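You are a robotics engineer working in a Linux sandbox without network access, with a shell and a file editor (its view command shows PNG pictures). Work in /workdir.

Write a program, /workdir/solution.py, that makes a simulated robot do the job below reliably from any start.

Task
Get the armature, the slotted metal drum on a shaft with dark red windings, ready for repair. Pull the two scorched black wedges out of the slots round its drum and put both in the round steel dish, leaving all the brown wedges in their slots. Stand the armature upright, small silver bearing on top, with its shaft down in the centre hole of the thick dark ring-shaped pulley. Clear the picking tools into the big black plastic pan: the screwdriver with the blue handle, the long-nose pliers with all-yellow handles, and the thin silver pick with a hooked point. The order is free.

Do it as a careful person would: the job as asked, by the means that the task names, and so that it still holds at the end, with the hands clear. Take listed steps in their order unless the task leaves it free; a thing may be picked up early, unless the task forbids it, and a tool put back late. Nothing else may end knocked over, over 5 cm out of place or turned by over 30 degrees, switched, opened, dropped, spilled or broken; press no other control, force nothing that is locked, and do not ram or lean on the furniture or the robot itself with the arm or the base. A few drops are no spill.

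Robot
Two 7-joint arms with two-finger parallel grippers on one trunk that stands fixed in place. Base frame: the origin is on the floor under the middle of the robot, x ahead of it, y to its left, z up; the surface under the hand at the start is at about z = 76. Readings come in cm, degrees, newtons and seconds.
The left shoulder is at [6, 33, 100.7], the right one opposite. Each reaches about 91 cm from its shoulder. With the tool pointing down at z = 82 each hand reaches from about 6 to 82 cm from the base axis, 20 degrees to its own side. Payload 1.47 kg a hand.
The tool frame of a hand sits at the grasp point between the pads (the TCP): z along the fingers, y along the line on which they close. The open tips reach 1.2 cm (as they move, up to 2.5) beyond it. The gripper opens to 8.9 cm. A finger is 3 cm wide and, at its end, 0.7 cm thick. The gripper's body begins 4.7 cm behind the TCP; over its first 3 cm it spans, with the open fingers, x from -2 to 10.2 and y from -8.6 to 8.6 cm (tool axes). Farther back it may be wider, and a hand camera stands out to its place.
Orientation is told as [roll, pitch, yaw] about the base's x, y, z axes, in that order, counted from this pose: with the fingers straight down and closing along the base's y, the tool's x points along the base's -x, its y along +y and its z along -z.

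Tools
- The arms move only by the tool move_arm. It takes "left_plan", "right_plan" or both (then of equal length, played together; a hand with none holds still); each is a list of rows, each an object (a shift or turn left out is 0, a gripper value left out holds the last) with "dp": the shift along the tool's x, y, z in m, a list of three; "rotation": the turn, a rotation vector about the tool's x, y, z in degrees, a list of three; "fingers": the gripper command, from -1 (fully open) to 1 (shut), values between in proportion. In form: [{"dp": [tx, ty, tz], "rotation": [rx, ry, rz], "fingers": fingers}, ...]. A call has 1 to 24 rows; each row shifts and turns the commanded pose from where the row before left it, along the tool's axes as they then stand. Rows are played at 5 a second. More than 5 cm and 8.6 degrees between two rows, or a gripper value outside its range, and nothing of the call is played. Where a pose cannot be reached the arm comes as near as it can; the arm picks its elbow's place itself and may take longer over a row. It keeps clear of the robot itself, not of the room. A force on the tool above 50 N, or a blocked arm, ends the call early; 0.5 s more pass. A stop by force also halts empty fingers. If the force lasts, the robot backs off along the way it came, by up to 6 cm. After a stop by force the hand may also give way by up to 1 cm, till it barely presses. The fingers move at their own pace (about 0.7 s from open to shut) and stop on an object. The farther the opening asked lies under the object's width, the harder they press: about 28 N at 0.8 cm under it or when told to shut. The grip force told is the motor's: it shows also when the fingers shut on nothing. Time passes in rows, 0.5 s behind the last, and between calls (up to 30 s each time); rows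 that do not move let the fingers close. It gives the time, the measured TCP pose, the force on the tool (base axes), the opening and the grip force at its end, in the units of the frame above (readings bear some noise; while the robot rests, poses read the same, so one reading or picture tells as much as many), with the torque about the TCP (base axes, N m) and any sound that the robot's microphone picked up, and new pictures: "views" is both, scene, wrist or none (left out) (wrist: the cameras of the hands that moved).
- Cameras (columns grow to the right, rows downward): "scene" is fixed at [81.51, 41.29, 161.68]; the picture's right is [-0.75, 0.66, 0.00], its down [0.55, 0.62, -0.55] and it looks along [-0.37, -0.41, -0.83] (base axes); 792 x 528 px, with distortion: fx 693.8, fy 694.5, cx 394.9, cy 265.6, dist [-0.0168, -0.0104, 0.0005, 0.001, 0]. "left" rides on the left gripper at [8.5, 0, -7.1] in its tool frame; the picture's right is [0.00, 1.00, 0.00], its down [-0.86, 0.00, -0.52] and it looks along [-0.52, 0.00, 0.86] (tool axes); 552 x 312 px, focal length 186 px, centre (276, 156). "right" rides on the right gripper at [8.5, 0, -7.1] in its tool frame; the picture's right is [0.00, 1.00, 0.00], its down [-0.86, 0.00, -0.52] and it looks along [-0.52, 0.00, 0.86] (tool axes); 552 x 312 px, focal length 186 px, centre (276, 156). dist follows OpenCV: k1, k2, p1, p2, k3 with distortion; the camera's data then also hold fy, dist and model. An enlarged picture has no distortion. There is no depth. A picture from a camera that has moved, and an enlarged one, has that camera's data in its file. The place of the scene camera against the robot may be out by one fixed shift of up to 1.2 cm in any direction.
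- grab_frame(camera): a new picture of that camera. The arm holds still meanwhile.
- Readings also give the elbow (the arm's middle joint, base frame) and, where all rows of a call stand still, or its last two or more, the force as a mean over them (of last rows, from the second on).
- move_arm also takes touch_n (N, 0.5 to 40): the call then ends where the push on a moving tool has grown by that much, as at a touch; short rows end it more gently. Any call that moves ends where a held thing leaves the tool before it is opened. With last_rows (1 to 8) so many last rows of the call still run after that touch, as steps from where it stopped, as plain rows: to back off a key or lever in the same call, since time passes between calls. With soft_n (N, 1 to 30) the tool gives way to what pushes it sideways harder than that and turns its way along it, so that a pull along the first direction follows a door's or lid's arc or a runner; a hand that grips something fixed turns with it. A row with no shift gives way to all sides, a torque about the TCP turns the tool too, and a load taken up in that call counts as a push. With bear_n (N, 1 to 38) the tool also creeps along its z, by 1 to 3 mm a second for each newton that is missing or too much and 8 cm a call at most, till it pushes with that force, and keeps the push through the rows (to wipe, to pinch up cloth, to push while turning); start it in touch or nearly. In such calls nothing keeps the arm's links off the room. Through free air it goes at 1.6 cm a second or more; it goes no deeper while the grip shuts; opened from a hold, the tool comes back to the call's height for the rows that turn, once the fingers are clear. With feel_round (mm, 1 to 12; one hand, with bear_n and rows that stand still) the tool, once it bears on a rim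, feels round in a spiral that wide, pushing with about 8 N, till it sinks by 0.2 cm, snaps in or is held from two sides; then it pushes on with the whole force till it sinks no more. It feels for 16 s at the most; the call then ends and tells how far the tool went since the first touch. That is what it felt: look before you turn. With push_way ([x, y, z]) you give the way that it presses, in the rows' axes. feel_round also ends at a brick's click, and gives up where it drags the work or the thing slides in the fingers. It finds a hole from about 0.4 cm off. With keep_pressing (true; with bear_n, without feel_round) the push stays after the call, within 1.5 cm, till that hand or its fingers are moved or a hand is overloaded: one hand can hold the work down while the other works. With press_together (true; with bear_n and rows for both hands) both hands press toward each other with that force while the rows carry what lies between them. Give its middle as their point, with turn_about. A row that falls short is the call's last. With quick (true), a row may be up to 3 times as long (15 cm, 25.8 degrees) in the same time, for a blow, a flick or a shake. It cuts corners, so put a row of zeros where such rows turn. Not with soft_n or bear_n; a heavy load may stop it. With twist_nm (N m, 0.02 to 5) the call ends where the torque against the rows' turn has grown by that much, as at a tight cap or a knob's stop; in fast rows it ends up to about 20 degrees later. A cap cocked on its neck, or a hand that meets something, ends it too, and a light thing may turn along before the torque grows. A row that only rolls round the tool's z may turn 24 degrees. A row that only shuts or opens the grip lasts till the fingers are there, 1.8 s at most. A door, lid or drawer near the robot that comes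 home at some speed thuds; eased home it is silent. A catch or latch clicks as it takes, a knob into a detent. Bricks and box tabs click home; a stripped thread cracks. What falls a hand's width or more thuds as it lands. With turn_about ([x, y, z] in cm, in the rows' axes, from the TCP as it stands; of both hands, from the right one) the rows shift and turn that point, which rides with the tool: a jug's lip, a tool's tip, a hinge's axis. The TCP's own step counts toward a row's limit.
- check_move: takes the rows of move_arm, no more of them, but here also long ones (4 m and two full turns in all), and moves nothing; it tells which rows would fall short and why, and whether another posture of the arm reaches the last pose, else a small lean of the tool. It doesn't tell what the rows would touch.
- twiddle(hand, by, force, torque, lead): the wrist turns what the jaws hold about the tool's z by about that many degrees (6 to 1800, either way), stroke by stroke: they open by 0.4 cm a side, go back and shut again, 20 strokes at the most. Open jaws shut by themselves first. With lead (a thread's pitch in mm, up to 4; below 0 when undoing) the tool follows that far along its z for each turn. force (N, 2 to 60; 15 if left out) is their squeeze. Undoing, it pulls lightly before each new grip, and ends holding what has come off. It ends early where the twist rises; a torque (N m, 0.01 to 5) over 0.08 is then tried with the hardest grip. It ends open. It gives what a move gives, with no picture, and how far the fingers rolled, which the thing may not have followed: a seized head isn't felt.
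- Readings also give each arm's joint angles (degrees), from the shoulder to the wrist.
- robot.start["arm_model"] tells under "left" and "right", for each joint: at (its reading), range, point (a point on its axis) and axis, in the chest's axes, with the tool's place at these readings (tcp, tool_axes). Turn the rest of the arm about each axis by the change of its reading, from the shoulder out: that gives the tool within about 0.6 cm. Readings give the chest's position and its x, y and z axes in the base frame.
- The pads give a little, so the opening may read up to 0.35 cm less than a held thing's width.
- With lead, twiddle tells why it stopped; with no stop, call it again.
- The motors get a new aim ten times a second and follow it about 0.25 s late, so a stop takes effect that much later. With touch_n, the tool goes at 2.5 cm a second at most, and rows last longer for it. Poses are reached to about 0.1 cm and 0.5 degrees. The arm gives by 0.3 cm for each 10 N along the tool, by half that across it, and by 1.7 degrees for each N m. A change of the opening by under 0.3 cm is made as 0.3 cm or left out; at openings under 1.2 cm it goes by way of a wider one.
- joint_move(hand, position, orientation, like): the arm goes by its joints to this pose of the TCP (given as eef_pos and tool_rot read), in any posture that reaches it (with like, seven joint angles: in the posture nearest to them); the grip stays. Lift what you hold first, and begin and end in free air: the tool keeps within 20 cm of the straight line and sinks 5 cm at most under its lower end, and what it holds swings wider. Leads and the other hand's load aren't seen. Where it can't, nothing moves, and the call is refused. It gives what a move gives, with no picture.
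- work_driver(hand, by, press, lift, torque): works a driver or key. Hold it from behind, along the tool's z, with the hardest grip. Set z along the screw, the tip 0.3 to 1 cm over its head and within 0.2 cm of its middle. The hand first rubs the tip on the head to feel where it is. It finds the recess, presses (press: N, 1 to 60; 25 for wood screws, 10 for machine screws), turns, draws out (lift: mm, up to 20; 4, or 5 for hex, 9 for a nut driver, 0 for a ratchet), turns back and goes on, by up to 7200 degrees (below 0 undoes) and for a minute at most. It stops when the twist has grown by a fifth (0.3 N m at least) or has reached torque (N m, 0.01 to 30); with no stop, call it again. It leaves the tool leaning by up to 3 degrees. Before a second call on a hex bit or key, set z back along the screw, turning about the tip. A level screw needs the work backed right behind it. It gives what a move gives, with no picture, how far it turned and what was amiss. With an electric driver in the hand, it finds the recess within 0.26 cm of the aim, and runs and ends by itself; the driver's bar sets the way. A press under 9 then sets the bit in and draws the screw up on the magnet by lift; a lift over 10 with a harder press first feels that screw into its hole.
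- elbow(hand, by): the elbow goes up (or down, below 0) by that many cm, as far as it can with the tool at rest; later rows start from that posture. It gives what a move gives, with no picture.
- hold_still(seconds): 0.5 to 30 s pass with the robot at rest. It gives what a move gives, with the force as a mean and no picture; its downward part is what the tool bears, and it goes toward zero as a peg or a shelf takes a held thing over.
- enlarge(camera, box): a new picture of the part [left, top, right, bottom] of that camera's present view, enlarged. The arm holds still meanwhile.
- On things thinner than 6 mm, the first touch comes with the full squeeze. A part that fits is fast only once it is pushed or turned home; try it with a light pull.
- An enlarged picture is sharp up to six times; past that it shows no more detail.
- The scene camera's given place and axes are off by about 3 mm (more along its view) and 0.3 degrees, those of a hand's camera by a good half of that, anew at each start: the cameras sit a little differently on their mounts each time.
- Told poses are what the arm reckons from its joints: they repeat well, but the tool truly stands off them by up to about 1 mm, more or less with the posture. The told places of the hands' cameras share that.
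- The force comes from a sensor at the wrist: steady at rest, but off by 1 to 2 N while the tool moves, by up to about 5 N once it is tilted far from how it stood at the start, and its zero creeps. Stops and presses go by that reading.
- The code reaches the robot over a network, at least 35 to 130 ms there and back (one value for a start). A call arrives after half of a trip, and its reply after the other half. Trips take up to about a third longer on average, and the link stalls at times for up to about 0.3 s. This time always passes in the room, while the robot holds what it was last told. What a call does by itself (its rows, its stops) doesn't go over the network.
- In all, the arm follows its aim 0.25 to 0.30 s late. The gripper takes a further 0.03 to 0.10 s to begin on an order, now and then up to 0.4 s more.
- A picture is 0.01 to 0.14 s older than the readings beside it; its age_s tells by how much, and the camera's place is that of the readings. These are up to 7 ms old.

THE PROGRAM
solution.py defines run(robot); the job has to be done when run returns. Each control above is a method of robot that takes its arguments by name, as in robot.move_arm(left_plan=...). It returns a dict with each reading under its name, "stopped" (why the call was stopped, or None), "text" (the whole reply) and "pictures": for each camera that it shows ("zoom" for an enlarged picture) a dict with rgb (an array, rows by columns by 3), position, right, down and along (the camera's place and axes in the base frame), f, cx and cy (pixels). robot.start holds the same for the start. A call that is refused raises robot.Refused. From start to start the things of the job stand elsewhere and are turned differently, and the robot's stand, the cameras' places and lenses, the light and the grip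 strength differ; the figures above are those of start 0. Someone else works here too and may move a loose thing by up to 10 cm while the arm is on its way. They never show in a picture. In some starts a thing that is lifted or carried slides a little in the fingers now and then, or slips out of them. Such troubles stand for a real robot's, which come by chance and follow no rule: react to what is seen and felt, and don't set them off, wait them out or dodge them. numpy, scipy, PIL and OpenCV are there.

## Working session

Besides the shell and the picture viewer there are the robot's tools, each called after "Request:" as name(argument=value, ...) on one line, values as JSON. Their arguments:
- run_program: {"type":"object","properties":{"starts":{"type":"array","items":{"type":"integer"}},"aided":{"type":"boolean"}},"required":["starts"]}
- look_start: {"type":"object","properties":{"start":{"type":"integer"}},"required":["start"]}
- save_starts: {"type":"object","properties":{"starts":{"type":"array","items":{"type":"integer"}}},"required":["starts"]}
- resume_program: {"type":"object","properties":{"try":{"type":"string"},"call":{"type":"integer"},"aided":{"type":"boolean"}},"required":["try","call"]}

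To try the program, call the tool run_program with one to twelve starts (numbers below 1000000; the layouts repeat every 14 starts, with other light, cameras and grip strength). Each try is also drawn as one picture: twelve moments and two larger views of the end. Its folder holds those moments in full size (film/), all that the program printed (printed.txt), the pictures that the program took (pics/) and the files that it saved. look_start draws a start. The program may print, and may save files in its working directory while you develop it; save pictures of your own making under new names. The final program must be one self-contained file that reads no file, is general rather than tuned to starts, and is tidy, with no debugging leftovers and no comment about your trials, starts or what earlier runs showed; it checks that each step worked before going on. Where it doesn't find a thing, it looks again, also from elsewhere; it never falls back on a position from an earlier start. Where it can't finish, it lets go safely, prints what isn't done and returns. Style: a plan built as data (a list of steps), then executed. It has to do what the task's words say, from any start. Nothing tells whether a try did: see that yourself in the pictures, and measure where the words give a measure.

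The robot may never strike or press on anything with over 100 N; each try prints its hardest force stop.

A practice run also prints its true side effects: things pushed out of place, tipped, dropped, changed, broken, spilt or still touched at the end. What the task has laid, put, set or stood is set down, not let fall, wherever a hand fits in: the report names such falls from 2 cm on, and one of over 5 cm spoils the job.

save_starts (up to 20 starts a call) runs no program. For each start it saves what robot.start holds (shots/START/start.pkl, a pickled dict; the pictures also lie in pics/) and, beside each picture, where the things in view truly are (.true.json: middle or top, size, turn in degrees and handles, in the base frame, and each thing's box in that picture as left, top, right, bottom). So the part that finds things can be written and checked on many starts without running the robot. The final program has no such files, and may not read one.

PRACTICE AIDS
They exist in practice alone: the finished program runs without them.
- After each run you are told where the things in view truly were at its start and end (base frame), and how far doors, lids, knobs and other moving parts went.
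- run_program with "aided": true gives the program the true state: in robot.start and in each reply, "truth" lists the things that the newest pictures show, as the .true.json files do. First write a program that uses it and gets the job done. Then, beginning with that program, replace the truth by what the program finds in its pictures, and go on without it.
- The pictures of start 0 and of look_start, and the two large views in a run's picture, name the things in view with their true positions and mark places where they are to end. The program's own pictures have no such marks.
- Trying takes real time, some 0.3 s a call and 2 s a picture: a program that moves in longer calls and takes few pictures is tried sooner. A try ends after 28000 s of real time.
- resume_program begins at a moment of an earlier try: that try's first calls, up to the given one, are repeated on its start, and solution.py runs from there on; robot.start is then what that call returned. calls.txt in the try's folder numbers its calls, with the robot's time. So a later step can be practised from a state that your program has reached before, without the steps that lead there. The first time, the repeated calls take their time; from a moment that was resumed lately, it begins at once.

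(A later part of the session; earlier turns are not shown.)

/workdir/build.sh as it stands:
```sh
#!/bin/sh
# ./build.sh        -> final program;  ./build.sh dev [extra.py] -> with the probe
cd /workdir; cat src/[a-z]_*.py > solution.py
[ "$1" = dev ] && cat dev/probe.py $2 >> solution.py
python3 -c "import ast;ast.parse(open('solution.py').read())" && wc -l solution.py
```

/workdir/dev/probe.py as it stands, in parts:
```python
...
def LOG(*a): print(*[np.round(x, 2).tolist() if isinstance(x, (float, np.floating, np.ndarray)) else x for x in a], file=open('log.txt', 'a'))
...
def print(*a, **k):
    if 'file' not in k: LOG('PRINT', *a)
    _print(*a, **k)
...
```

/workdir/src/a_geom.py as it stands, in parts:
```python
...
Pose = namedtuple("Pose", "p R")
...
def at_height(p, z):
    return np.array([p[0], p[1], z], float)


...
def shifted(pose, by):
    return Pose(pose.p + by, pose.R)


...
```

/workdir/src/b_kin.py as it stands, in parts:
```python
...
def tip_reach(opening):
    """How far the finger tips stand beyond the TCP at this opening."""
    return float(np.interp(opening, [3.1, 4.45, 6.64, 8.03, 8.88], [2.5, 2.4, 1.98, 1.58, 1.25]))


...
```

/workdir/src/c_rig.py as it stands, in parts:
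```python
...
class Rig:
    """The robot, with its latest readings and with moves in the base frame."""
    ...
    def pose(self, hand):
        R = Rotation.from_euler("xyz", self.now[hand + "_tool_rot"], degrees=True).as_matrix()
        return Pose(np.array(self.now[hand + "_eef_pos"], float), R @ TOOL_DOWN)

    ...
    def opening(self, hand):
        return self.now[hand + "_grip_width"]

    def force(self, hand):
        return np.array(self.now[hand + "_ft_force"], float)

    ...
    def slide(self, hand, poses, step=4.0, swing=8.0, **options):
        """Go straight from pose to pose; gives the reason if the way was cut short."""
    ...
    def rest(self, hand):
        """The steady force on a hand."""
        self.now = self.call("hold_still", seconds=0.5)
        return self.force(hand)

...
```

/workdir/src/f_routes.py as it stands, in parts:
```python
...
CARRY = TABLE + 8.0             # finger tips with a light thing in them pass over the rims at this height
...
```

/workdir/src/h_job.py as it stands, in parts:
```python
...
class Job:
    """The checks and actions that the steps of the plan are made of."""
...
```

View /tmp/a.png

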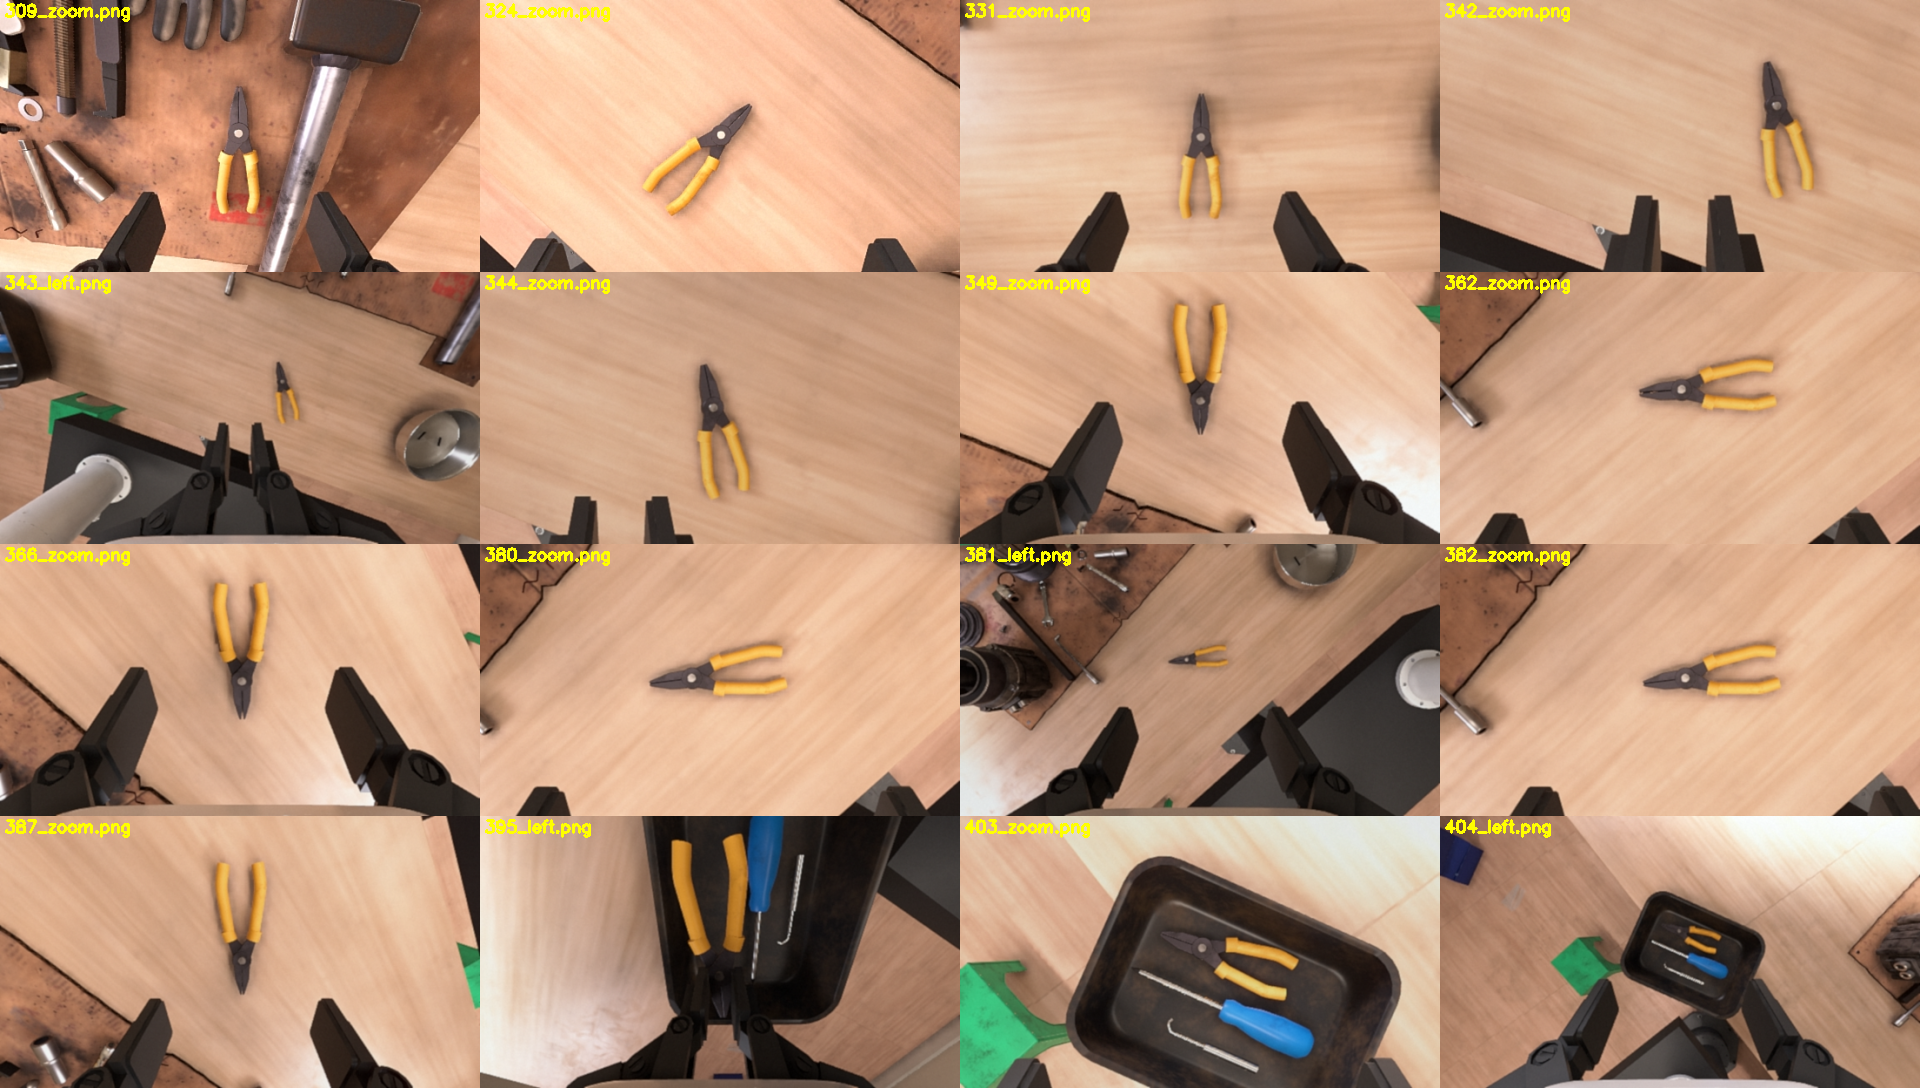

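```bash
cd /workdir; cat src/a_geom.py src/c_rig.py; cat dev/probe.py
```

```text
"""Get the armature ready for repair.

The armature is stood in the pulley, its two scorched wedges are pulled and laid in the dish, and the pick, the
screwdriver and the pliers are laid in the pan. PLAN, at the end, lists the steps. Each has a check made with the
cameras and an action that is repeated, in another way if need be, till the check holds.

Lengths are in cm, angles in degrees unless a name says otherwise, and forces in N.
"""

import itertools
from collections import Counter, namedtuple
from contextlib import suppress

import cv2
import numpy as np
from scipy.spatial.transform import Rotation

UP = np.array([0.0, 0.0, 1.0])
SIDE = {"left": 1.0, "right": -1.0}
OTHER = {"left": "right", "right": "left"}

Pose = namedtuple("Pose", "p R")


class Setback(Exception):
    """A step did not go as meant; it may be tried again."""


class OutOfReach(Setback):
    """Neither arm has a way to make the move."""


class Lost(Setback):
    """A thing is not to be found."""


# --------------------------------------------------------------------------- geometry

def unit(v):
    v = np.asarray(v, float)
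    return v / np.linalg.norm(v, axis=-1, keepdims=True)


def heading(azimuth):
    a = np.radians(azimuth)
    return np.array([np.cos(a), np.sin(a), 0.0])


def azimuth_of(v):
    return np.degrees(np.arctan2(v[1], v[0]))


def wrap(angle, period=360.0):
    return (angle + period / 2) % period - period / 2


def at_height(p, z):
    return np.array([p[0], p[1], z], float)


def flat_distance(a, b):
    return float(np.hypot(a[0] - b[0], a[1] - b[1]))


def turn(axis, angle):
    return cv2.Rodrigues(unit(axis) * np.radians(angle))[0]


def turn_between(Ra, Rb):
    """Rotation vector, in degrees about the axes of Ra, that leads from Ra to Rb."""
    return np.degrees(Rotation.from_matrix(Ra.T @ Rb).as_rotvec())


def distance(a, b):
    """How far apart two poses are, with ten degrees counting as a centimetre."""
    return np.linalg.norm(a.p - b.p) + np.linalg.norm(turn_between(a.R, b.R)) / 10


def frame(z, x):
    """Axes whose third is z and whose first lies as near to x as it can."""
    z = unit(z)
    x = unit(x - z * np.dot(x, z))
    return np.column_stack([x, np.cross(z, x), z])


def leaning(azimuth, tilt):
    """Tool axes: fingers down, tipped by tilt toward azimuth, with the camera on that side."""
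    t = np.radians(tilt)
    return frame(heading(azimuth) * np.sin(t) - UP * np.cos(t), heading(azimuth) * np.cos(t) + UP * np.sin(t))


def rolled(R):
    """The same grasp with the camera on the other side."""
    return R * [-1.0, -1.0, 1.0]


def shifted(pose, by):
    return Pose(pose.p + by, pose.R)


def raised(pose, z):
    return Pose(at_height(pose.p, max(z, pose.p[2])), pose.R)


def backed(pose, by):
    return shifted(pose, -by * pose.R[:, 2])


def subdivide(start, poses, step, swing):
    """The way from start through poses, cut into pieces of at most step cm and swing degrees."""
    pieces = []
    for goal in poses:
        spin = turn_between(start.R, goal.R)
        n = int(np.ceil(max(np.linalg.norm(goal.p - start.p) / step, np.linalg.norm(spin) / swing, 1e-6)))
        for f in np.arange(1, n + 1) / n:
            pieces.append(Pose(start.p + f * (goal.p - start.p), start.R @ cv2.Rodrigues(np.radians(f * spin))[0]))
        start = goal
    return pieces


def swung(pose, pivot, yaw, to):
    """Poses that turn the tool by yaw about the upright through pivot while that point travels to `to`."""
    n = int(np.ceil(abs(yaw) / 30 + 1e-6))
    poses = []
    for f in np.arange(1, n + 1) / n:
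        Q = turn(UP, f * yaw)
        poses.append(Pose(pivot + f * (to - pivot) + Q @ (pose.p - pivot), Q @ pose.R))
    return poses


def both_ways(yaw):
    """The turns to the left and to the right that come to this yaw, without the needlessly long."""
    return [y for y in (wrap(yaw), wrap(yaw) - 360 * np.sign(wrap(yaw))) if abs(y) < 290][:1 + (wrap(yaw) != 0)]


# --------------------------------------------------------------------------- moving the robot

TABLE = 76.0
CLUTTER_TOP = TABLE + 14.0      # nothing within reach on the bench stands taller
CRUISE = TABLE + 23.0           # TCP height at which a hand may swing about freely

HARDEST_ROUTE = 45.0

Route = namedtuple("Route", "hand poses cost detail", defaults=(0.0, None))


class Rig:
    """The robot, with its latest readings and with moves in the base frame."""

    def __init__(self, robot):
        self.robot = robot
        self.now = robot.start
        self.arms = {hand: Arm(robot.start, hand) for hand in SIDE}
        self.homes = {hand: self.posture(hand)[0] for hand in SIDE}
        self.refused = {hand: [] for hand in SIDE}      # poses to which no way was found

    def pose(self, hand):
        R = Rotation.from_euler("xyz", self.now[hand + "_tool_rot"], degrees=True).as_matrix()
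        return Pose(np.array(self.now[hand + "_eef_pos"], float), R @ TOOL_DOWN)

    def posture(self, hand):
        return np.radians([self.now[hand + "_joint angles"]])

    def opening(self, hand):
        return self.now[hand + "_grip_width"]

    def force(self, hand):
        return np.array(self.now[hand + "_ft_force"], float)

    def call(self, control, **arguments):
        try:
            return getattr(self.robot, control)(**arguments)
        except self.robot.Refused as refusal:
            raise Setback(f"{control} was refused: {refusal}") from None

    def play(self, hand, rows, **options):
        self.now = self.call("move_arm", **{hand + "_plan": rows}, **options)
        return self.now["stopped"]

    def slide(self, hand, poses, step=4.0, swing=8.0, **options):
        """Go straight from pose to pose; gives the reason if the way was cut short."""
        here, rows = self.pose(hand), []
        for pose in subdivide(here, poses, step, swing):
            rows.append({"dp": ((pose.p - here.p) @ here.R / 100).tolist(),
                         "rotation": turn_between(here.R, pose.R).tolist()})
            here = pose
        for first in range(0, len(rows), 24):
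            stopped = self.play(hand, rows[first:first + 24], **options)
            if stopped:
                return stopped
        return None

    def is_gripping(self, hand):
        return self.now[hand + "_finger_force"] > 5

    def is_at(self, hand, pose, within=0.6, turned=3.0):
        here = self.pose(hand)
        return np.linalg.norm(here.p - pose.p) < within and np.linalg.norm(turn_between(here.R, pose.R)) < turned

    def move(self, hand, poses, **options):
        """Like slide, but the last pose has to be reached."""
        stopped = self.slide(hand, poses, **options)
        if not stopped and not self.is_at(hand, poses[-1]):
            stopped = self.slide(hand, poses[-1:], **options)
        if stopped or not self.is_at(hand, poses[-1]):
            raise Setback(f"the {hand} hand did not arrive: {stopped or 'out of reach'}")

    def set_opening(self, hand, opening, **options):
        row = {"fingers": float(np.clip(1 - 2 * opening / FULL_OPENING, -1, 1))}
        if abs(self.opening(hand) - opening) > 0.1:
            self.play(hand, [row, row], **options)
        return self.opening(hand)

    def rest(self, hand):
        """The steady force on a hand."""
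        self.now = self.call("hold_still", seconds=0.5)
        return self.force(hand)

    def best(self, routes):
        """The easiest of the routes, and the posture to begin it in."""
        def weighed(route):
            refusals = sum(distance(pose, route.poses[0]) < 6 for pose in self.refused[route.hand])
            return route._replace(cost=route.cost + min(15, 8 * refusals))

        found, lowest, postures = None, HARDEST_ROUTE, {}
        for route in sorted(map(weighed, routes), key=lambda route: route.cost):
            arm, first = self.arms[route.hand], route.poses[0]
            if route.cost >= lowest - 1 or arm.overreach(route.poses) > 0:
                continue
            key = (route.hand, first.p.tobytes(), first.R.tobytes())
            q = postures[key] = postures[key] if key in postures else arm.postures(first)
            if len(q):
                change = np.abs(q - self.posture(route.hand)).max(axis=1)
                cost = route.cost + 0.3 * change + arm.follow(q, route.poses, lowest - route.cost)
                if cost.min() < lowest:
                    found, lowest = (route, q[cost.argmin()]), cost.min()
        if found is None:
            raise OutOfReach("no way within reach")
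        return found

    def clearance(self, hand, q):
        """The least room that postures leave to the clutter and to the other arm."""
        centres, radii = self.arms[hand].balls(q)
        others, other_radii = self.arms[OTHER[hand]].balls(self.posture(OTHER[hand]))
        gaps = np.linalg.norm(centres[:, :, None] - others[0], axis=3) - radii[:, None] - other_radii
        return min(gaps.min(), (centres[..., 2] - radii).min() - CLUTTER_TOP)

    def swing_to(self, hand, q):
        """Go by the joints to a posture, through another one if the direct way is not clear; gives whether it did."""
        arm, fractions = self.arms[hand], np.linspace(0, 1, 16)[:, None]
        halfway = [(self.posture(hand)[0] + q) / 2 - np.radians([0, lift, 0, 0, 0, 0, 0]) for lift in (15, 35)]
        for way in [[q], [halfway[0], q], [halfway[1], q], [self.homes[hand], q]]:
            start = self.posture(hand)[0]
            legs = [a + fractions * (b - a) for a, b in zip([start] + way, way)]
            if self.clearance(hand, np.vstack(legs)) < min(0.0, self.clearance(hand, np.array([start, q])) - 0.5):
                continue
            with suppress(Setback):
                for goal in way:
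                    tcp, R = (value[0] for value in arm.forward(goal[None])[:2])
                    angles = Rotation.from_matrix(R @ TOOL_DOWN).as_euler("xyz", degrees=True)
                    self.now = self.call("joint_move", hand=hand, position=tcp.tolist(),
                                         orientation=angles.tolist(), like=np.degrees(goal).tolist())
                return True
        return False

    def over(self, hand, pose):
        """A pose at cruising height from which the hand can come down to this one."""
        return self.arms[hand].drawn_in(raised(pose, CRUISE))

    def rise(self, hand):
        here = self.pose(hand)
        if here.p[2] < CRUISE - 1:
            self.slide(hand, [self.over(hand, here)])

    def begin(self, routes, prepare=None):
        """Choose among the routes and bring its empty hand to the first pose, in a posture fit for the rest."""
        for _ in range(4):
            route, q = self.best(routes)
            hand = route.hand
            if prepare:
                prepare(route)
            self.rise(hand)
            if self.swing_to(hand, q):
                self.move(hand, route.poses[:1])
                return route
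            self.refused[hand].append(route.poses[0])
            self.slide(hand, [Pose(self.arms[hand].forward(self.homes[hand][None])[0][0], self.pose(hand).R)])
        raise Setback(f"no clear way for the {hand} arm")

    def make_room(self, route):
        """Park the other hand, unless it is well away from the route."""
        other = OTHER[route.hand]
        y = [pose.p[1] for pose in route.poses + [self.pose(route.hand)]]
        if min(SIDE[other] * (self.pose(other).p[1] - np.array(y))) < 45:
            self.park(other)

    def park(self, hand):
        """Take an empty hand out of the way, to its own side."""
        pose = Pose(np.array([22.0, 62.0 * SIDE[hand], CRUISE + 8]), leaning(60 * SIDE[hand], 0))
        if not self.is_at(hand, pose):
            self.begin([Route(hand, [pose])])

# ===== DEV PROBE (not part of the final program)
import pickle, time as _time, sys as _sys
NAMES = dict(pliers='long nose pliers', pick='hook pick', pan='drain pan', dish='steel parts dish', pulley='pulley bore', wedge='scorched slot wedge')
def LOG(*a): print(*[np.round(x, 2).tolist() if isinstance(x, (float, np.floating, np.ndarray)) else x for x in a], file=open('log.txt', 'a'))
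def true_pose(name, t):
    c = np.array(t.get('centre', t.get('top')), float); R = turn(UP, t['yaw'])
    if name in ('armature', 'wedge'): R = R @ turn([0, 1, 0], t['tilt'])
    if name == 'pliers': c = c + R @ [2.23, 0.68, 0.1]
    if name == 'pick': c = c + R @ [-0.35, -0.33, 0]
    return Pose(c, R)
class DEV: n = 0; truth = {}; wedges = []; last = None; rig = None; ctx = ''
_call = Rig.call
def call(self, control, **a):
    DEV.rig = self
    try: r = _call(self, control, **a)
    except Setback as e: LOG('  REFUSED', str(e)[:150]); raise
    if r.get('stopped') and 'as much as was asked' not in r['stopped']: LOG('  STOP', r['stopped'][:90])
    if control in ('grab_frame', 'enlarge'):
        DEV.last = r
        tr = r.get('truth', [])
        for t in tr:
            if 'yaw' in t and t['name'] not in ('slot wedge', 'scorched slot wedge', 'wire scrap', 'screw'):
                o = DEV.truth.get(t['name']); c = t.get('centre', t.get('top'))
                if o and np.linalg.norm(np.subtract(o.get('centre', o.get('top')), c)) > 0.6: LOG('   ~', t['name'], o.get('centre', o.get('top')), o['yaw'], '->', c, t['yaw'], t.get('tilt'))
                DEV.truth[t['name']] = t
        DEV.wedges = [t for t in tr if t['name'] == 'scorched slot wedge']
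    return r
Rig.call = call
_vinit = View.__init__
def vinit(self, picture, screens=()):
    _vinit(self, picture, screens)
    if len(screens):
        DEV.n += 1; self.id = DEV.n
        f = _sys._getframe(2); names = []
        while f and len(names) < 5: names.append(f.f_code.co_name + ':' + str(f.f_locals.get('name', '')) ); f = f.f_back
        pic = dict(picture); pic['rgb'] = cv2.imencode('.png', picture['rgb'][..., ::-1])[1]
        pickle.dump(dict(pic=pic, screens=screens, truth=dict(DEV.truth), seen=[t['name'] for t in DEV.last.get('truth', [])], wedges=DEV.wedges, ctx=names, poses={h: tuple(DEV.rig.pose(h)) for h in SIDE}, open={h: DEV.rig.opening(h) for h in SIDE}), open('v%03d.pkl' % DEV.n, 'wb'))
View.__init__ = vinit
def err(name, pose):
    t = DEV.truth.get(NAMES.get(name, name))
    if name == 'wedge': t = min(DEV.wedges, key=lambda t: flat_distance(t['centre'], pose.p), default=None)
    if not t: return ['at', pose.p]
    tp = true_pose(name, t)
    b = DEV.truth.get('armature bearing')
    if name == 'armature' and b and abs(np.linalg.norm(np.subtract(b['centre'], tp.p)) - 4.35) < .4: tp = Pose(tp.p, frame(np.subtract(b['centre'], tp.p), [1, .1, 0]))
    if name == 'armature': return ['err', pose.p - tp.p, round(float(np.degrees(np.arccos(min(1, pose.R[:, 2] @ tp.R[:, 2])))), 1)]
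    return ['err', (pose.p - tp.p)[:2], round(float(wrap(azimuth_of(pose.R[:, 0]) - t['yaw'] if name != 'wedge' else azimuth_of(pose.R[:, 0]) - azimuth_of(tp.R[:, 2]), SHAPES[name].period or 1e-3)))]
def logged(fn, fmt):
    def g(*a, **k):
        r = fn(*a, **k); x = fmt(r, *a, **k)
        if x: LOG(*x)
        return r
    return g
measure_flat = logged(measure_flat, lambda r, name, v, g: _sys._getframe(2).f_code.co_name != '<genexpr>' and ['  v%d' % DEV.n, name, float(r.score), *err(name, r.pose), ' '.join('%.2f' % c for c in DEV.cov) if SHAPES[name].tells else ''])
pose_armature = logged(pose_armature, lambda r, *a: ['  v%d' % DEV.n, 'armature', float(r.score), *err('armature', r.pose)])
measure_armature = logged(measure_armature, lambda r, *a: _sys._getframe(2).f_code.co_name == 'armature_at' and ['  v%d' % DEV.n, 'armature_at', float(r.score), *err('armature', r.pose)])
def _ws(r, view, arm):
    d, sg = r; R = frame(arm.R[:, 2], view.eye - arm.p); t = DEV.truth.get('armature')
    tw = [round(azimuth_of((np.array(w['centre']) - t['centre']) @ R)) for w in DEV.wedges if t and np.linalg.norm(np.array(w['centre']) - t['centre']) < 4.5]
    return ['  signs', ' '.join('%d:%.2f' % (azimuth_of(x @ R), y) for x, y in zip(d, sg)), 'true', tw]
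_cov = tell_margins
def tell_margins(*a):
    DEV.cov = _cov(*a); return DEV.cov
spot_wedges = logged(spot_wedges, lambda r, v, c, *a: ['  v%d' % DEV.n, 'wedges', *[(round(float(x.score), 2), x.pose.p[:2].round(1).tolist()) for x in r], 'true', [w['centre'] for w in DEV.wedges]])
wedge_signs = logged(wedge_signs, _ws)
Job.begin = logged(Job.begin, lambda r, self, topic, routes: ['ROUTE', topic, r.hand, tuple(r.detail), 't', round(self.rig.now['time_s'])])
Job.feel = logged(Job.feel, lambda r, self, hand, *a: r > 0.15 and ['  feel', hand, r, 'z', self.rig.pose(hand).p[2]])
Job.clasp = logged(Job.clasp, lambda r, self, hand, *a: ['  clasp', hand, r, 'N', self.rig.now[hand + '_finger_force']])
Job.lower = logged(Job.lower, lambda r, self, depth, *a: ['  lower', self.load.name, 'high by', r])
Rig.rest = logged(Rig.rest, lambda r, *a: ['  rest', r])
Eyes.survey = logged(Eyes.survey, lambda r, self, k: ['SURVEY', k])
_print = print
def print(*a, **k):
    if 'file' not in k: LOG('PRINT', *a)
    _print(*a, **k)
best_flat = logged(best_flat, lambda r, name, v, *a: ['  v%d' % DEV.n, name, float(r.score), *err(name, r.pose)])
Eyes.triangulate = logged(Eyes.triangulate, lambda r, self, name, *a: ['TRI', name, float(r.score), *(err(name, r.pose) if r.pose else [])])
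Eyes.find = logged(Eyes.find, lambda r, self, name: ['FOUND', name, *err(name, r), 't', round(self.rig.now['time_s'])])
count_wedges = logged(count_wedges, lambda r, *a: ['  v%d' % DEV.n, 'wedges', 'count', r, 'true', [w['centre'] for w in DEV.wedges]])
```

```bash
cd /workdir; cat > dev/x_droop.py <<'EOF'

def tell(rig, hand, what, name='screwdriver'):
    r = rig.robot.grab_frame(camera=hand)
    t = [t for t in r.get('truth', []) if t['name'] == name]
    p = rig.pose(hand)
    print(what, 't', rig.now['time_s'], 'tcp', p.p.round(2), 'lean %.0f' % np.degrees(np.arcsin(p.R[2, 0])), 'w', rig.opening(hand), 'N', rig.now[hand + '_finger_force'], 'F', rig.force(hand), 'M', rig.now[hand + '_moment'],
          [(x.get('centre'), x.get('yaw'), x.get('tilt')) for x in t])
def run(robot):
    rig = Rig(robot); hand = 'left'
    tell(rig, hand, 'clasped')
    p = rig.pose(hand)
    rig.slide(hand, [Pose(at_height(p.p, CARRY + tip_reach(0)), p.R)], step=2.5)
    tell(rig, hand, 'lifted')
    for k in range(5):
        rig.slide(hand, [shifted(rig.pose(hand), np.array([-5, 2.0 * (k > 2), 0]))], step=2.5)
        tell(rig, hand, 'drawn')
EOF
./build.sh dev dev/x_droop.py
```

```text
1969 solution.py
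```

Request:
resume_program(try="038_start220", call=218, aided=true)

```text
start 220: the program ran to its end; ended at 460 s after 13 calls; force stops 0; side effects: none; picture: runs/039_start220/film.png
truly, at the start (base frame, cm): steel parts dish middle [43.1, -28.2, 78.1], turned -20.0 degrees; scorched slot wedge middle [66.6, 12.0, 83.3], turned -132.0 degrees; armature middle [67.7, 10.2, 80.2], turned -132.0 degrees; pulley bore top [80.2, 13.1, 76.8], turned -90.0 degrees; screwdriver middle [72.0, -10.1, 77.8], turned 17.0 degrees; drain pan middle [36.2, 40.8, 78.9], turned -50.0 degrees; long nose pliers middle [74.5, -14.1, 77.0], turned 14.0 degrees; hook pick middle [64.7, 16.9, 76.9], turned -32.0 degrees; compressor shaft middle [62.6, 30.4, 87.8], turned to -0.0 degrees (shut 0.0, open 360.0); armature bearing middle [65.4, 7.6, 82.9], turned to -0.0 degrees (shut 0.0, open 360.0); socket wrench middle [58.4, 20.0, 76.8], turned 4.0 degrees; extension bar middle [66.4, 4.4, 77.0], turned -164.0 degrees; compressor middle [63.0, 31.1, 82.0], turned -90.0 degrees; deep socket middle [69.2, 0.5, 77.3], turned -129.0 degrees
truly, at the end (base frame, cm): scorched slot wedge middle [43.5, -26.0, 77.6], turned 81.0 degrees; steel parts dish middle [43.1, -28.2, 78.1], turned -20.0 degrees; scorched slot wedge middle [43.8, -30.3, 77.6], turned -65.0 degrees; armature middle [80.3, 13.1, 82.3], turned 26.0 degrees; screwdriver middle [72.0, -10.1, 77.8], turned 17.0 degrees; drain pan middle [36.1, 40.5, 78.9], turned -50.0 degrees; long nose pliers middle [74.5, -14.1, 77.0], turned 14.0 degrees; hook pick middle [33.0, 38.1, 76.8], turned -50.0 degrees; extension bar middle [66.4, 4.4, 77.0], turned -164.0 degrees; deep socket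 middle [69.2, 0.5, 77.4], turned -129.0 degrees; socket wrench middle [58.4, 20.0, 76.8], turned 4.0 degrees; long nose pliers handle middle [73.2, -12.8, 77.0], turned to 0.0 degrees (shut 0.0, open 32.0); screw middle [71.6, 7.1, 76.8], turned -80.0 degrees; thrust washer middle [73.8, 5.2, 76.6], turned -90.0 degrees; puller tip middle [75.3, 1.5, 77.4], slid to -0.0 (shut -5.0, open 2.0); 8 mm spanner middle [71.1, 17.4, 76.7], turned 147.0 degrees
truly, parts that move: compressor shaft turns from 0 (shut) to 360 (open) degrees: -0 at the start, -0 to -0 on the way, -0 at the end; armature bearing turns from 0 (shut) to 360 (open) degrees: -0 at the start, -0.6 to 3.8 on the way, 3.8 at the end; long nose pliers handle turns from 0 (shut) to 32 (open) degrees: 0 at the start, 0 to 0 on the way, 0 at the end; puller tip slides from -50 (shut) to 20 (open) mm: -0 at the start, -0 to -0 on the way, -0 at the end; puller right jaw turns from -8 (shut) to 30 (open) degrees: -0 at the start, -0 to -0 on the way, -0 at the end; puller screw turns from 0 (shut) to 360 (open) degrees: -0 at the start, -0 to -0 on the way, -0 at the end; pulley bearing turns from 0 (shut) to 360 (open) degrees: -0 at the start, -0 to -0 on the way, -0 at the end; puller left jaw turns from -8 (shut) to 30 (open) degrees: -0 at the start, -0 to -0 on the way, -0 at the end
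clasped t 451.8 tcp [ 65.52 -11.98  79.44] lean 18 w 3.76 N 0.0 F [ 0.3 -0.2 -0.4] M [0.03, 0.03, 0.03] [([72.0, -10.1, 77.8], 17.0, 0)]
lifted t 453.2 tcp [ 65.42 -11.91  86.51] lean 18 w 3.76 N 0.1 F [ 0.5 -0.2 -0.4] M [0.04, 0.06, 0.04] [([72.0, -10.1, 77.8], 17.0, 0)]
drawn t 454.3 tcp [ 60.53 -11.88  86.48] lean 18 w 3.76 N 0.1 F [ 0.8 -0.4 -0.1] M [0.06, 0.09, 0.04] [([72.0, -10.1, 77.8], 17.0, 0)]
drawn t 455.6 tcp [ 55.45 -11.84  86.5 ] lean 18 w 3.76 N 0.1 F [ 0.4 -0.2 -0.1] M [0.04, 0.05, 0.03] [([72.0, -10.1, 77.8], 17.0, 0)]
drawn t 456.8 tcp [ 50.5  -11.76  86.46] lean 18 w 3.76 N 0.1 F [ 0.4 -0.1 -0.3] M [0.02, 0.05, 0.03] [([72.0, -10.1, 77.8], 17.0, 0)]
drawn t 458.1 tcp [45.48 -9.84 86.5 ] lean 18 w 3.76 N 0.0 F [ 0.7 -0.3 -0.2] M [0.05, 0.1, 0.04] [([72.0, -10.1, 77.8], 17.0, 0)]
drawn t 459.5 tcp [40.53 -7.76 86.44] lean 18 w 3.76 N 0.0 F [ 0.4 -0.4 -0.2] M [0.07, 0.06, 0.05] [([72.0, -10.1, 77.8], 17.0, 0)]
```

Request:
resume_program(try="038_start220", call=219, aided=true)

```text
start 220: the program ran to its end; ended at 461 s after 13 calls; force stops 0; side effects: screwdriver is still touched; picture: runs/040_start220/film.png
truly, at the start (base frame, cm): steel parts dish middle [43.1, -28.2, 78.1], turned -20.0 degrees; scorched slot wedge middle [66.6, 12.0, 83.3], turned -132.0 degrees; armature middle [67.7, 10.2, 80.2], turned -132.0 degrees; pulley bore top [80.2, 13.1, 76.8], turned -90.0 degrees; screwdriver middle [72.0, -10.1, 77.8], turned 17.0 degrees; drain pan middle [36.2, 40.8, 78.9], turned -50.0 degrees; long nose pliers middle [74.5, -14.1, 77.0], turned 14.0 degrees; hook pick middle [64.7, 16.9, 76.9], turned -32.0 degrees; compressor shaft middle [62.6, 30.4, 87.8], turned to -0.0 degrees (shut 0.0,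 open 360.0); armature bearing middle [65.4, 7.6, 82.9], turned to -0.0 degrees (shut 0.0, open 360.0); socket wrench middle [58.4, 20.0, 76.8], turned 4.0 degrees; extension bar middle [66.4, 4.4, 77.0], turned -164.0 degrees; compressor middle [63.0, 31.1, 82.0], turned -90.0 degrees; deep socket middle [69.2, 0.5, 77.3], turned -129.0 degrees
truly, at the end (base frame, cm): scorched slot wedge middle [43.5, -26.0, 77.6], turned 81.0 degrees; steel parts dish middle [43.1, -28.2, 78.1], turned -20.0 degrees; scorched slot wedge middle [43.8, -30.3, 77.6], turned -65.0 degrees; armature middle [80.3, 13.1, 82.3], turned 26.0 degrees; screwdriver middle [46.9, -5.9, 84.8], turned 17.0 degrees; drain pan middle [36.1, 40.5, 78.9], turned -50.0 degrees; long nose pliers middle [74.5, -14.1, 77.0], turned 14.0 degrees; hook pick middle [33.0, 38.1, 76.8], turned -50.0 degrees; extension bar middle [66.4, 4.4, 77.0], turned -164.0 degrees; deep socket middle [69.2, 0.5, 77.4], turned -129.0 degrees; socket wrench middle [58.4, 20.0, 76.8], turned 4.0 degrees; long nose pliers handle middle [73.2, -12.8, 77.0], turned to 0.0 degrees (shut 0.0, open 32.0); screw middle [71.6, 7.1, 76.8], turned -80.0 degrees; thrust washer middle [73.8, 5.2, 76.6], turned -90.0 degrees; puller tip middle [75.3, 1.5, 77.4], slid to -0.0 (shut -5.0, open 2.0); 8 mm spanner middle [71.1, 17.4, 76.7], turned 147.0 degrees
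truly, parts that move: compressor shaft turns from 0 (shut) to 360 (open) degrees: -0 at the start, -0 to -0 on the way, -0 at the end; armature bearing turns from 0 (shut) to 360 (open) degrees: -0 at the start, -0 to -0 on the way, -0 at the end; long nose pliers handle turns from 0 (shut) to 32 (open) degrees: 0 at the start, 0 to 0 on the way, 0 at the end; puller tip slides from -50 (shut) to 20 (open) mm: -0 at the start, -0 to -0 on the way, -0 at the end; puller right jaw turns from -8 (shut) to 30 (open) degrees: -0 at the start, -0 to -0 on the way, -0 at the end; puller screw turns from 0 (shut) to 360 (open) degrees: -0 at the start, -0 to -0 on the way, -0 at the end
clasped t 453.1 tcp [ 65.53 -11.99  79.48] lean 18 w 2.6 N 28.1 F [ 0.4 -0.3 -0.1] M [0.05, 0.02, 0.03] [([72.0, -10.0, 77.8], 17.0, 0)]
lifted t 454.5 tcp [ 65.44 -11.9   86.41] lean 18 w 2.6 N 27.8 F [ 0.4  0.1 -1.2] M [-0.02, 0.08, 0.01] [([71.9, -10.0, 84.9], 17.0, 0)]
drawn t 455.8 tcp [ 60.45 -11.86  86.45] lean 18 w 2.6 N 27.8 F [ 0.3 -0.4 -0.8] M [0.05, 0.07, 0.04] [([66.8, -9.9, 84.8], 17.0, 0)]
drawn t 457.0 tcp [ 55.52 -11.81  86.44] lean 18 w 2.6 N 28.2 F [ 0.6  0.  -1. ] M [0.01, 0.1, 0.04] [([62.0, -9.9, 84.8], 17.0, 0)]
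drawn t 458.3 tcp [ 50.45 -11.91  86.52] lean 18 w 2.6 N 28.1 F [ 0.6 -0.4 -0.9] M [0.05, 0.1, 0.04] [([56.9, -9.9, 84.9], 17.0, 0)]
drawn t 459.6 tcp [45.51 -9.79 86.47] lean 18 w 2.6 N 27.9 F [ 0.7 -0.6 -1. ] M [0.08, 0.11, 0.05] [([52.0, -7.9, 84.8], 17.0, 0)]
drawn t 460.9 tcp [40.51 -7.84 86.49] lean 18 w 2.6 N 28.0 F [ 0.5 -0.5 -1. ] M [0.06, 0.07, 0.04] [([46.9, -5.9, 84.8], 17.0, 0)]
```

```bash
cd /workdir; cat > dev/x_droop.py <<'EOF'

def run(robot):
    rig = Rig(robot); hand = 'left'
    r = robot.grab_frame(camera='scene')
    p = rig.pose(hand)
    print('t', rig.now['time_s'], 'tcp', p.p.round(2), rig.now['left_tool_rot'], 'w', rig.opening(hand), 'N', rig.now[hand + '_finger_force'], 'F', rig.force(hand), 'M', rig.now[hand + '_moment'])
    r2 = robot.grab_frame(camera='left')
    print([t for t in r['truth'] + r2['truth'] if t['name'] in ('screwdriver', 'drain pan')])
    print(robot.start['text'][:400])
EOF
./build.sh dev dev/x_droop.py
```

```text
1962 solution.py
```

Request:
resume_program(try="038_start220", call=220, aided=true)

```text
start 220: the program ran to its end; ended at 459 s after 2 calls; force stops 0; side effects: screwdriver is still touched; picture: runs/041_start220/film.png
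truly, at the start (base frame, cm): steel parts dish middle [43.1, -28.2, 78.1], turned -20.0 degrees; scorched slot wedge middle [66.6, 12.0, 83.3], turned -132.0 degrees; armature middle [67.7, 10.2, 80.2], turned -132.0 degrees; pulley bore top [80.2, 13.1, 76.8], turned -90.0 degrees; screwdriver middle [72.0, -10.1, 77.8], turned 17.0 degrees; drain pan middle [36.2, 40.8, 78.9], turned -50.0 degrees; long nose pliers middle [74.5, -14.1, 77.0], turned 14.0 degrees; hook pick middle [64.7, 16.9, 76.9], turned -32.0 degrees; compressor shaft middle [62.6, 30.4, 87.8], turned to -0.0 degrees (shut 0.0, open 360.0); armature bearing middle [65.4, 7.6, 82.9], turned to -0.0 degrees (shut 0.0, open 360.0); socket wrench middle [58.4, 20.0, 76.8], turned 4.0 degrees; extension bar middle [66.4, 4.4, 77.0], turned -164.0 degrees; compressor middle [63.0, 31.1, 82.0], turned -90.0 degrees; deep socket middle [69.2, 0.5, 77.3], turned -129.0 degrees
truly, at the end (base frame, cm): steel parts dish middle [43.1, -28.2, 78.1], turned -20.0 degrees; armature middle [80.3, 13.1, 82.3], turned 26.0 degrees; screwdriver middle [40.3, 20.2, 84.8], turned 85.0 degrees; drain pan middle [36.1, 40.5, 78.9], turned -50.0 degrees; long nose pliers middle [74.5, -14.1, 77.0], turned 14.0 degrees; hook pick middle [33.0, 38.1, 76.8], turned -50.0 degrees; socket wrench middle [58.4, 20.0, 76.8], turned 4.0 degrees; wire scrap middle [59.5, 8.4, 76.6], turned -82.0 degrees; compressor shaft middle [62.6, 30.4, 87.8], turned to -0.0 degrees (shut 0.0, open 360.0); extension bar middle [66.4, 4.4, 77.0], turned -164.0 degrees; compressor middle [63.0, 31.1, 82.0], turned -90.0 degrees; cold chisel middle [67.9, 23.3, 77.0], turned 1.0 degrees; 8 mm spanner middle [71.1, 17.4, 76.7], turned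 147.0 degrees; deep socket middle [69.2, 0.5, 77.4], turned -129.0 degrees; screw middle [71.6, 7.1, 76.8], turned -80.0 degrees; thrust washer middle [73.8, 5.2, 76.6], turned -90.0 degrees
truly, parts that move: compressor shaft turns from 0 (shut) to 360 (open) degrees: -0 at the start, -0 to -0 on the way, -0 at the end; armature bearing turns from 0 (shut) to 360 (open) degrees: -0 at the start, -0 to -0 on the way, -0 at the end; long nose pliers handle turns from 0 (shut) to 32 (open) degrees: 0 at the start, 0 to 0 on the way, 0 at the end; puller tip slides from -50 (shut) to 20 (open) mm: -0 at the start, -0 to -0 on the way, -0 at the end; puller right jaw turns from -8 (shut) to 30 (open) degrees: -0 at the start, -0 to -0 on the way, -0 at the end; puller screw turns from 0 (shut) to 360 (open) degrees: -0 at the start, -0 to -0 on the way, -0 at the end
t 458.6 tcp [39.72 13.51 86.45] [0.1, 18.1, -94.8] w 2.6 N 28.0 F [ 0.1 -0.6 -0.9] M [0.09, 0.04, 0.02]
[{'name': 'screwdriver', 'centre': [40.3, 20.2, 84.8], 'size': [15.7, 2.6, 2.6], 'yaw': 85.0, 'tilt': 0, 'foot_top_z': [83.5, 86.2]}, {'name': 'drain pan', 'centre': [36.1, 40.5, 78.9], 'size': [22.0, 16.0, 5.8], 'yaw': -50.0, 'tilt': 0, 'foot_top_z': [76.0, 81.8]}, {'name': 'screwdriver', 'centre': [40.3, 20.2, 84.8], 'size': [15.7, 2.6, 2.6], 'yaw': 85.0, 'tilt': 0, 'foot_top_z': [83.5, 86.2]}, {'name': 'drain pan', 'centre': [36.1, 40.5, 78.9], 'size': [22.0, 16.0, 5.8], 'yaw': -50.0, 'tilt': 0, 'foot_top_z': [76.0, 81.8]}]
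time_s: 458.6
left_eef_pos: [39.72, 13.51, 86.45]
left_tool_rot: [0.1, 18.1, -94.8]
left_ft_force: [0.1, -0.6, -0.9]
left_moment: [0.09, 0.04, 0.02]
left_grip_width: 2.6
left_finger_force: 28.0
left_joint angles: [55.9, 0.6, -18.3, 133.8, -18.0, 57.0, 134.2]
left_elbow: [10.29, 29.6, 129.91]
right_eef_pos: [22.0, -61.98, 106.95]
right_tool_rot: [0.0, 0.0, 120.0]
right_ft_force: [0.0, -0.4, 0.5]
ri
```

Request:
resume_program(try="038_start220", call=221, aided=true)

```text
start 220: the program ran to its end; ended at 461 s after 2 calls; force stops 0; side effects: screwdriver is still touched; picture: runs/042_start220/film.png
truly, at the start (base frame, cm): steel parts dish middle [43.1, -28.2, 78.1], turned -20.0 degrees; scorched slot wedge middle [66.6, 12.0, 83.3], turned -132.0 degrees; armature middle [67.7, 10.2, 80.2], turned -132.0 degrees; pulley bore top [80.2, 13.1, 76.8], turned -90.0 degrees; screwdriver middle [72.0, -10.1, 77.8], turned 17.0 degrees; drain pan middle [36.2, 40.8, 78.9], turned -50.0 degrees; long nose pliers middle [74.5, -14.1, 77.0], turned 14.0 degrees; hook pick middle [64.7, 16.9, 76.9], turned -32.0 degrees; compressor shaft middle [62.6, 30.4, 87.8], turned to -0.0 degrees (shut 0.0, open 360.0); armature bearing middle [65.4, 7.6, 82.9], turned to -0.0 degrees (shut 0.0, open 360.0); socket wrench middle [58.4, 20.0, 76.8], turned 4.0 degrees; extension bar middle [66.4, 4.4, 77.0], turned -164.0 degrees; compressor middle [63.0, 31.1, 82.0], turned -90.0 degrees; deep socket middle [69.2, 0.5, 77.3], turned -129.0 degrees
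truly, at the end (base frame, cm): steel parts dish middle [43.1, -28.2, 78.1], turned -20.0 degrees; armature middle [80.3, 13.1, 82.3], turned 26.0 degrees; screwdriver middle [35.7, 40.0, 84.6], turned 130.0 degrees; drain pan middle [36.1, 40.5, 78.9], turned -50.0 degrees; long nose pliers middle [74.5, -14.1, 77.0], turned 14.0 degrees; hook pick middle [33.0, 38.1, 76.8], turned -50.0 degrees; compressor shaft middle [62.6, 30.4, 87.8], turned to -0.0 degrees (shut 0.0, open 360.0); compressor middle [63.0, 31.1, 82.0], turned -90.0 degrees; socket wrench middle [58.4, 20.0, 76.8], turned 4.0 degrees; cold chisel middle [67.9, 23.3, 77.0], turned 1.0 degrees; screw middle [72.9, 27.0, 76.8], turned -60.0 degrees; 8 mm spanner middle [71.1, 17.4, 76.7], turned 147.0 degrees; short socket middle [76.5, 21.1, 77.6], turned 5.0 degrees; clutch plate middle [79.4, 33.6, 77.5], turned -80.0 degrees; extension bar middle [66.4, 4.4, 77.0], turned -164.0 degrees; screw middle [71.6, 7.1, 76.8], turned -80.0 degrees
truly, parts that move: compressor shaft turns from 0 (shut) to 360 (open) degrees: -0 at the start, -0 to -0 on the way, -0 at the end; armature bearing turns from 0 (shut) to 360 (open) degrees: -0 at the start, -0 to -0 on the way, -0 at the end; long nose pliers handle turns from 0 (shut) to 32 (open) degrees: 0 at the start, 0 to 0 on the way, 0 at the end; puller tip slides from -50 (shut) to 20 (open) mm: -0 at the start, -0 to -0 on the way, -0 at the end; puller right jaw turns from -8 (shut) to 30 (open) degrees: -0 at the start, -0 to -0 on the way, -0 at the end; puller screw turns from 0 (shut) to 360 (open) degrees: -0 at the start, -0 to -0 on the way, -0 at the end
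t 461.1 tcp [39.98 34.88 86.59] [0.2, 17.8, -49.7] w 2.6 N 28.0 F [ 0.6 -0.6 -1.2] M [0.09, 0.1, 0.01]
[{'name': 'screwdriver', 'centre': [35.7, 40.0, 84.6], 'size': [15.7, 2.6, 2.6], 'yaw': 130.0, 'tilt': 2, 'foot_top_z': [83.1, 86.2]}, {'name': 'drain pan', 'centre': [36.1, 40.5, 78.9], 'size': [22.0, 16.0, 5.8], 'yaw': -50.0, 'tilt': 0, 'foot_top_z': [76.0, 81.8]}, {'name': 'screwdriver', 'centre': [35.7, 40.0, 84.6], 'size': [15.7, 2.6, 2.6], 'yaw': 130.0, 'tilt': 2, 'foot_top_z': [83.1, 86.2]}, {'name': 'drain pan', 'centre': [36.1, 40.5, 78.9], 'size': [22.0, 16.0, 5.8], 'yaw': -50.0, 'tilt': 0, 'foot_top_z': [76.0, 81.8]}]
time_s: 461.1
left_eef_pos: [39.98, 34.88, 86.59]
left_tool_rot: [0.2, 17.8, -49.7]
left_ft_force: [0.6, -0.6, -1.2]
left_moment: [0.09, 0.1, 0.01]
left_grip_width: 2.6
left_finger_force: 28.0
left_joint angles: [36.2, -7.7, -31.5, 140.9, -19.2, 60.1, 147.3]
left_elbow: [7.99, 34.9, 130.31]
right_eef_pos: [21.99, -61.99, 106.94]
right_tool_rot: [0.0, 0.0, 120.0]
right_ft_force: [0.1, -0.4, 0.5]
ri
```

```bash
cd /workdir; cat > dev/x_droop.py <<'EOF'

def tell(rig, hand, what, name='screwdriver'):
    r = rig.robot.grab_frame(camera=hand)
    t = [t for t in r.get('truth', []) if t['name'] == name]
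    p = rig.pose(hand)
    LOG(what, 't', rig.now['time_s'], 'tcp', p.p.round(1), 'w', rig.opening(hand), [(x.get('centre'), x.get('yaw'), x.get('tilt')) for x in t])
    return t
def run(robot):
    job = Job(robot); rig = job.rig; hand = 'left'
    p = rig.pose(hand)
    rig.slide(hand, [Pose(at_height(p.p, 86.5), p.R), Pose(np.array([42, -8, 86.5]), p.R), Pose(np.array([40, -5, 99]), p.R)], step=2.5)
    tell(rig, hand, 'lifted')
    for k in range(24):
        s = rig.slide(hand, [Pose(np.array([40, 15 - 20 * (k % 2), 99]), p.R)], step=2.5)
        tell(rig, hand, s or 'moved')
        if rig.opening(hand) < 1: break
    rig.rest(hand); tell(rig, hand, 'end')
EOF
./build.sh dev dev/x_droop.py
```

```text
1970 solution.py
```

Request:
resume_program(try="038_start220", call=219, aided=true)

```text
start 220: the program ran to its end; ended at 520 s after 52 calls; force stops 0; side effects: screwdriver is still touched; picture: runs/043_start220/film.png
truly, at the start (base frame, cm): steel parts dish middle [43.1, -28.2, 78.1], turned -20.0 degrees; scorched slot wedge middle [66.6, 12.0, 83.3], turned -132.0 degrees; armature middle [67.7, 10.2, 80.2], turned -132.0 degrees; pulley bore top [80.2, 13.1, 76.8], turned -90.0 degrees; screwdriver middle [72.0, -10.1, 77.8], turned 17.0 degrees; drain pan middle [36.2, 40.8, 78.9], turned -50.0 degrees; long nose pliers middle [74.5, -14.1, 77.0], turned 14.0 degrees; hook pick middle [64.7, 16.9, 76.9], turned -32.0 degrees; compressor shaft middle [62.6, 30.4, 87.8], turned to -0.0 degrees (shut 0.0, open 360.0); armature bearing middle [65.4, 7.6, 82.9], turned to -0.0 degrees (shut 0.0, open 360.0); socket wrench middle [58.4, 20.0, 76.8], turned 4.0 degrees; extension bar middle [66.4, 4.4, 77.0], turned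 -164.0 degrees; compressor middle [63.0, 31.1, 82.0], turned -90.0 degrees; deep socket middle [69.2, 0.5, 77.3], turned -129.0 degrees
truly, at the end (base frame, cm): steel parts dish middle [43.1, -28.2, 78.1], turned -20.0 degrees; armature middle [80.3, 13.1, 82.3], turned 26.0 degrees; screwdriver middle [46.4, -3.0, 96.2], turned 17.0 degrees; drain pan middle [36.1, 40.5, 78.9], turned -50.0 degrees; long nose pliers middle [74.5, -14.1, 77.0], turned 14.0 degrees; hook pick middle [33.0, 38.1, 76.8], turned -50.0 degrees; extension bar middle [66.4, 4.4, 77.0], turned -164.0 degrees; deep socket middle [69.2, 0.5, 77.4], turned -129.0 degrees; socket wrench middle [58.4, 20.0, 76.8], turned 4.0 degrees; screw middle [71.6, 7.1, 76.8], turned -80.0 degrees; long nose pliers handle middle [73.2, -12.8, 77.0], turned to 0.0 degrees (shut 0.0, open 32.0); thrust washer middle [73.8, 5.2, 76.6], turned -90.0 degrees; puller tip middle [75.3, 1.5, 77.4], slid to -0.0 (shut -5.0, open 2.0); compressor shaft middle [62.6, 30.4, 87.8], turned to -0.0 degrees (shut 0.0, open 360.0); 8 mm spanner middle [71.1, 17.4, 76.7], turned 147.0 degrees
truly, parts that move: compressor shaft turns from 0 (shut) to 360 (open) degrees: -0 at the start, -0 to -0 on the way, -0 at the end; armature bearing turns from 0 (shut) to 360 (open) degrees: -0 at the start, -0 to -0 on the way, -0 at the end; long nose pliers handle turns from 0 (shut) to 32 (open) degrees: 0 at the start, 0 to 0 on the way, 0 at the end; puller tip slides from -50 (shut) to 20 (open) mm: -0 at the start, -0 to -0 on the way, -0 at the end; puller right jaw turns from -8 (shut) to 30 (open) degrees: -0 at the start, -0 to -0 on the way, -0 at the end; puller screw turns from 0 (shut) to 360 (open) degrees: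 -0 at the start, -0 to -0 on the way, -0 at the end
```

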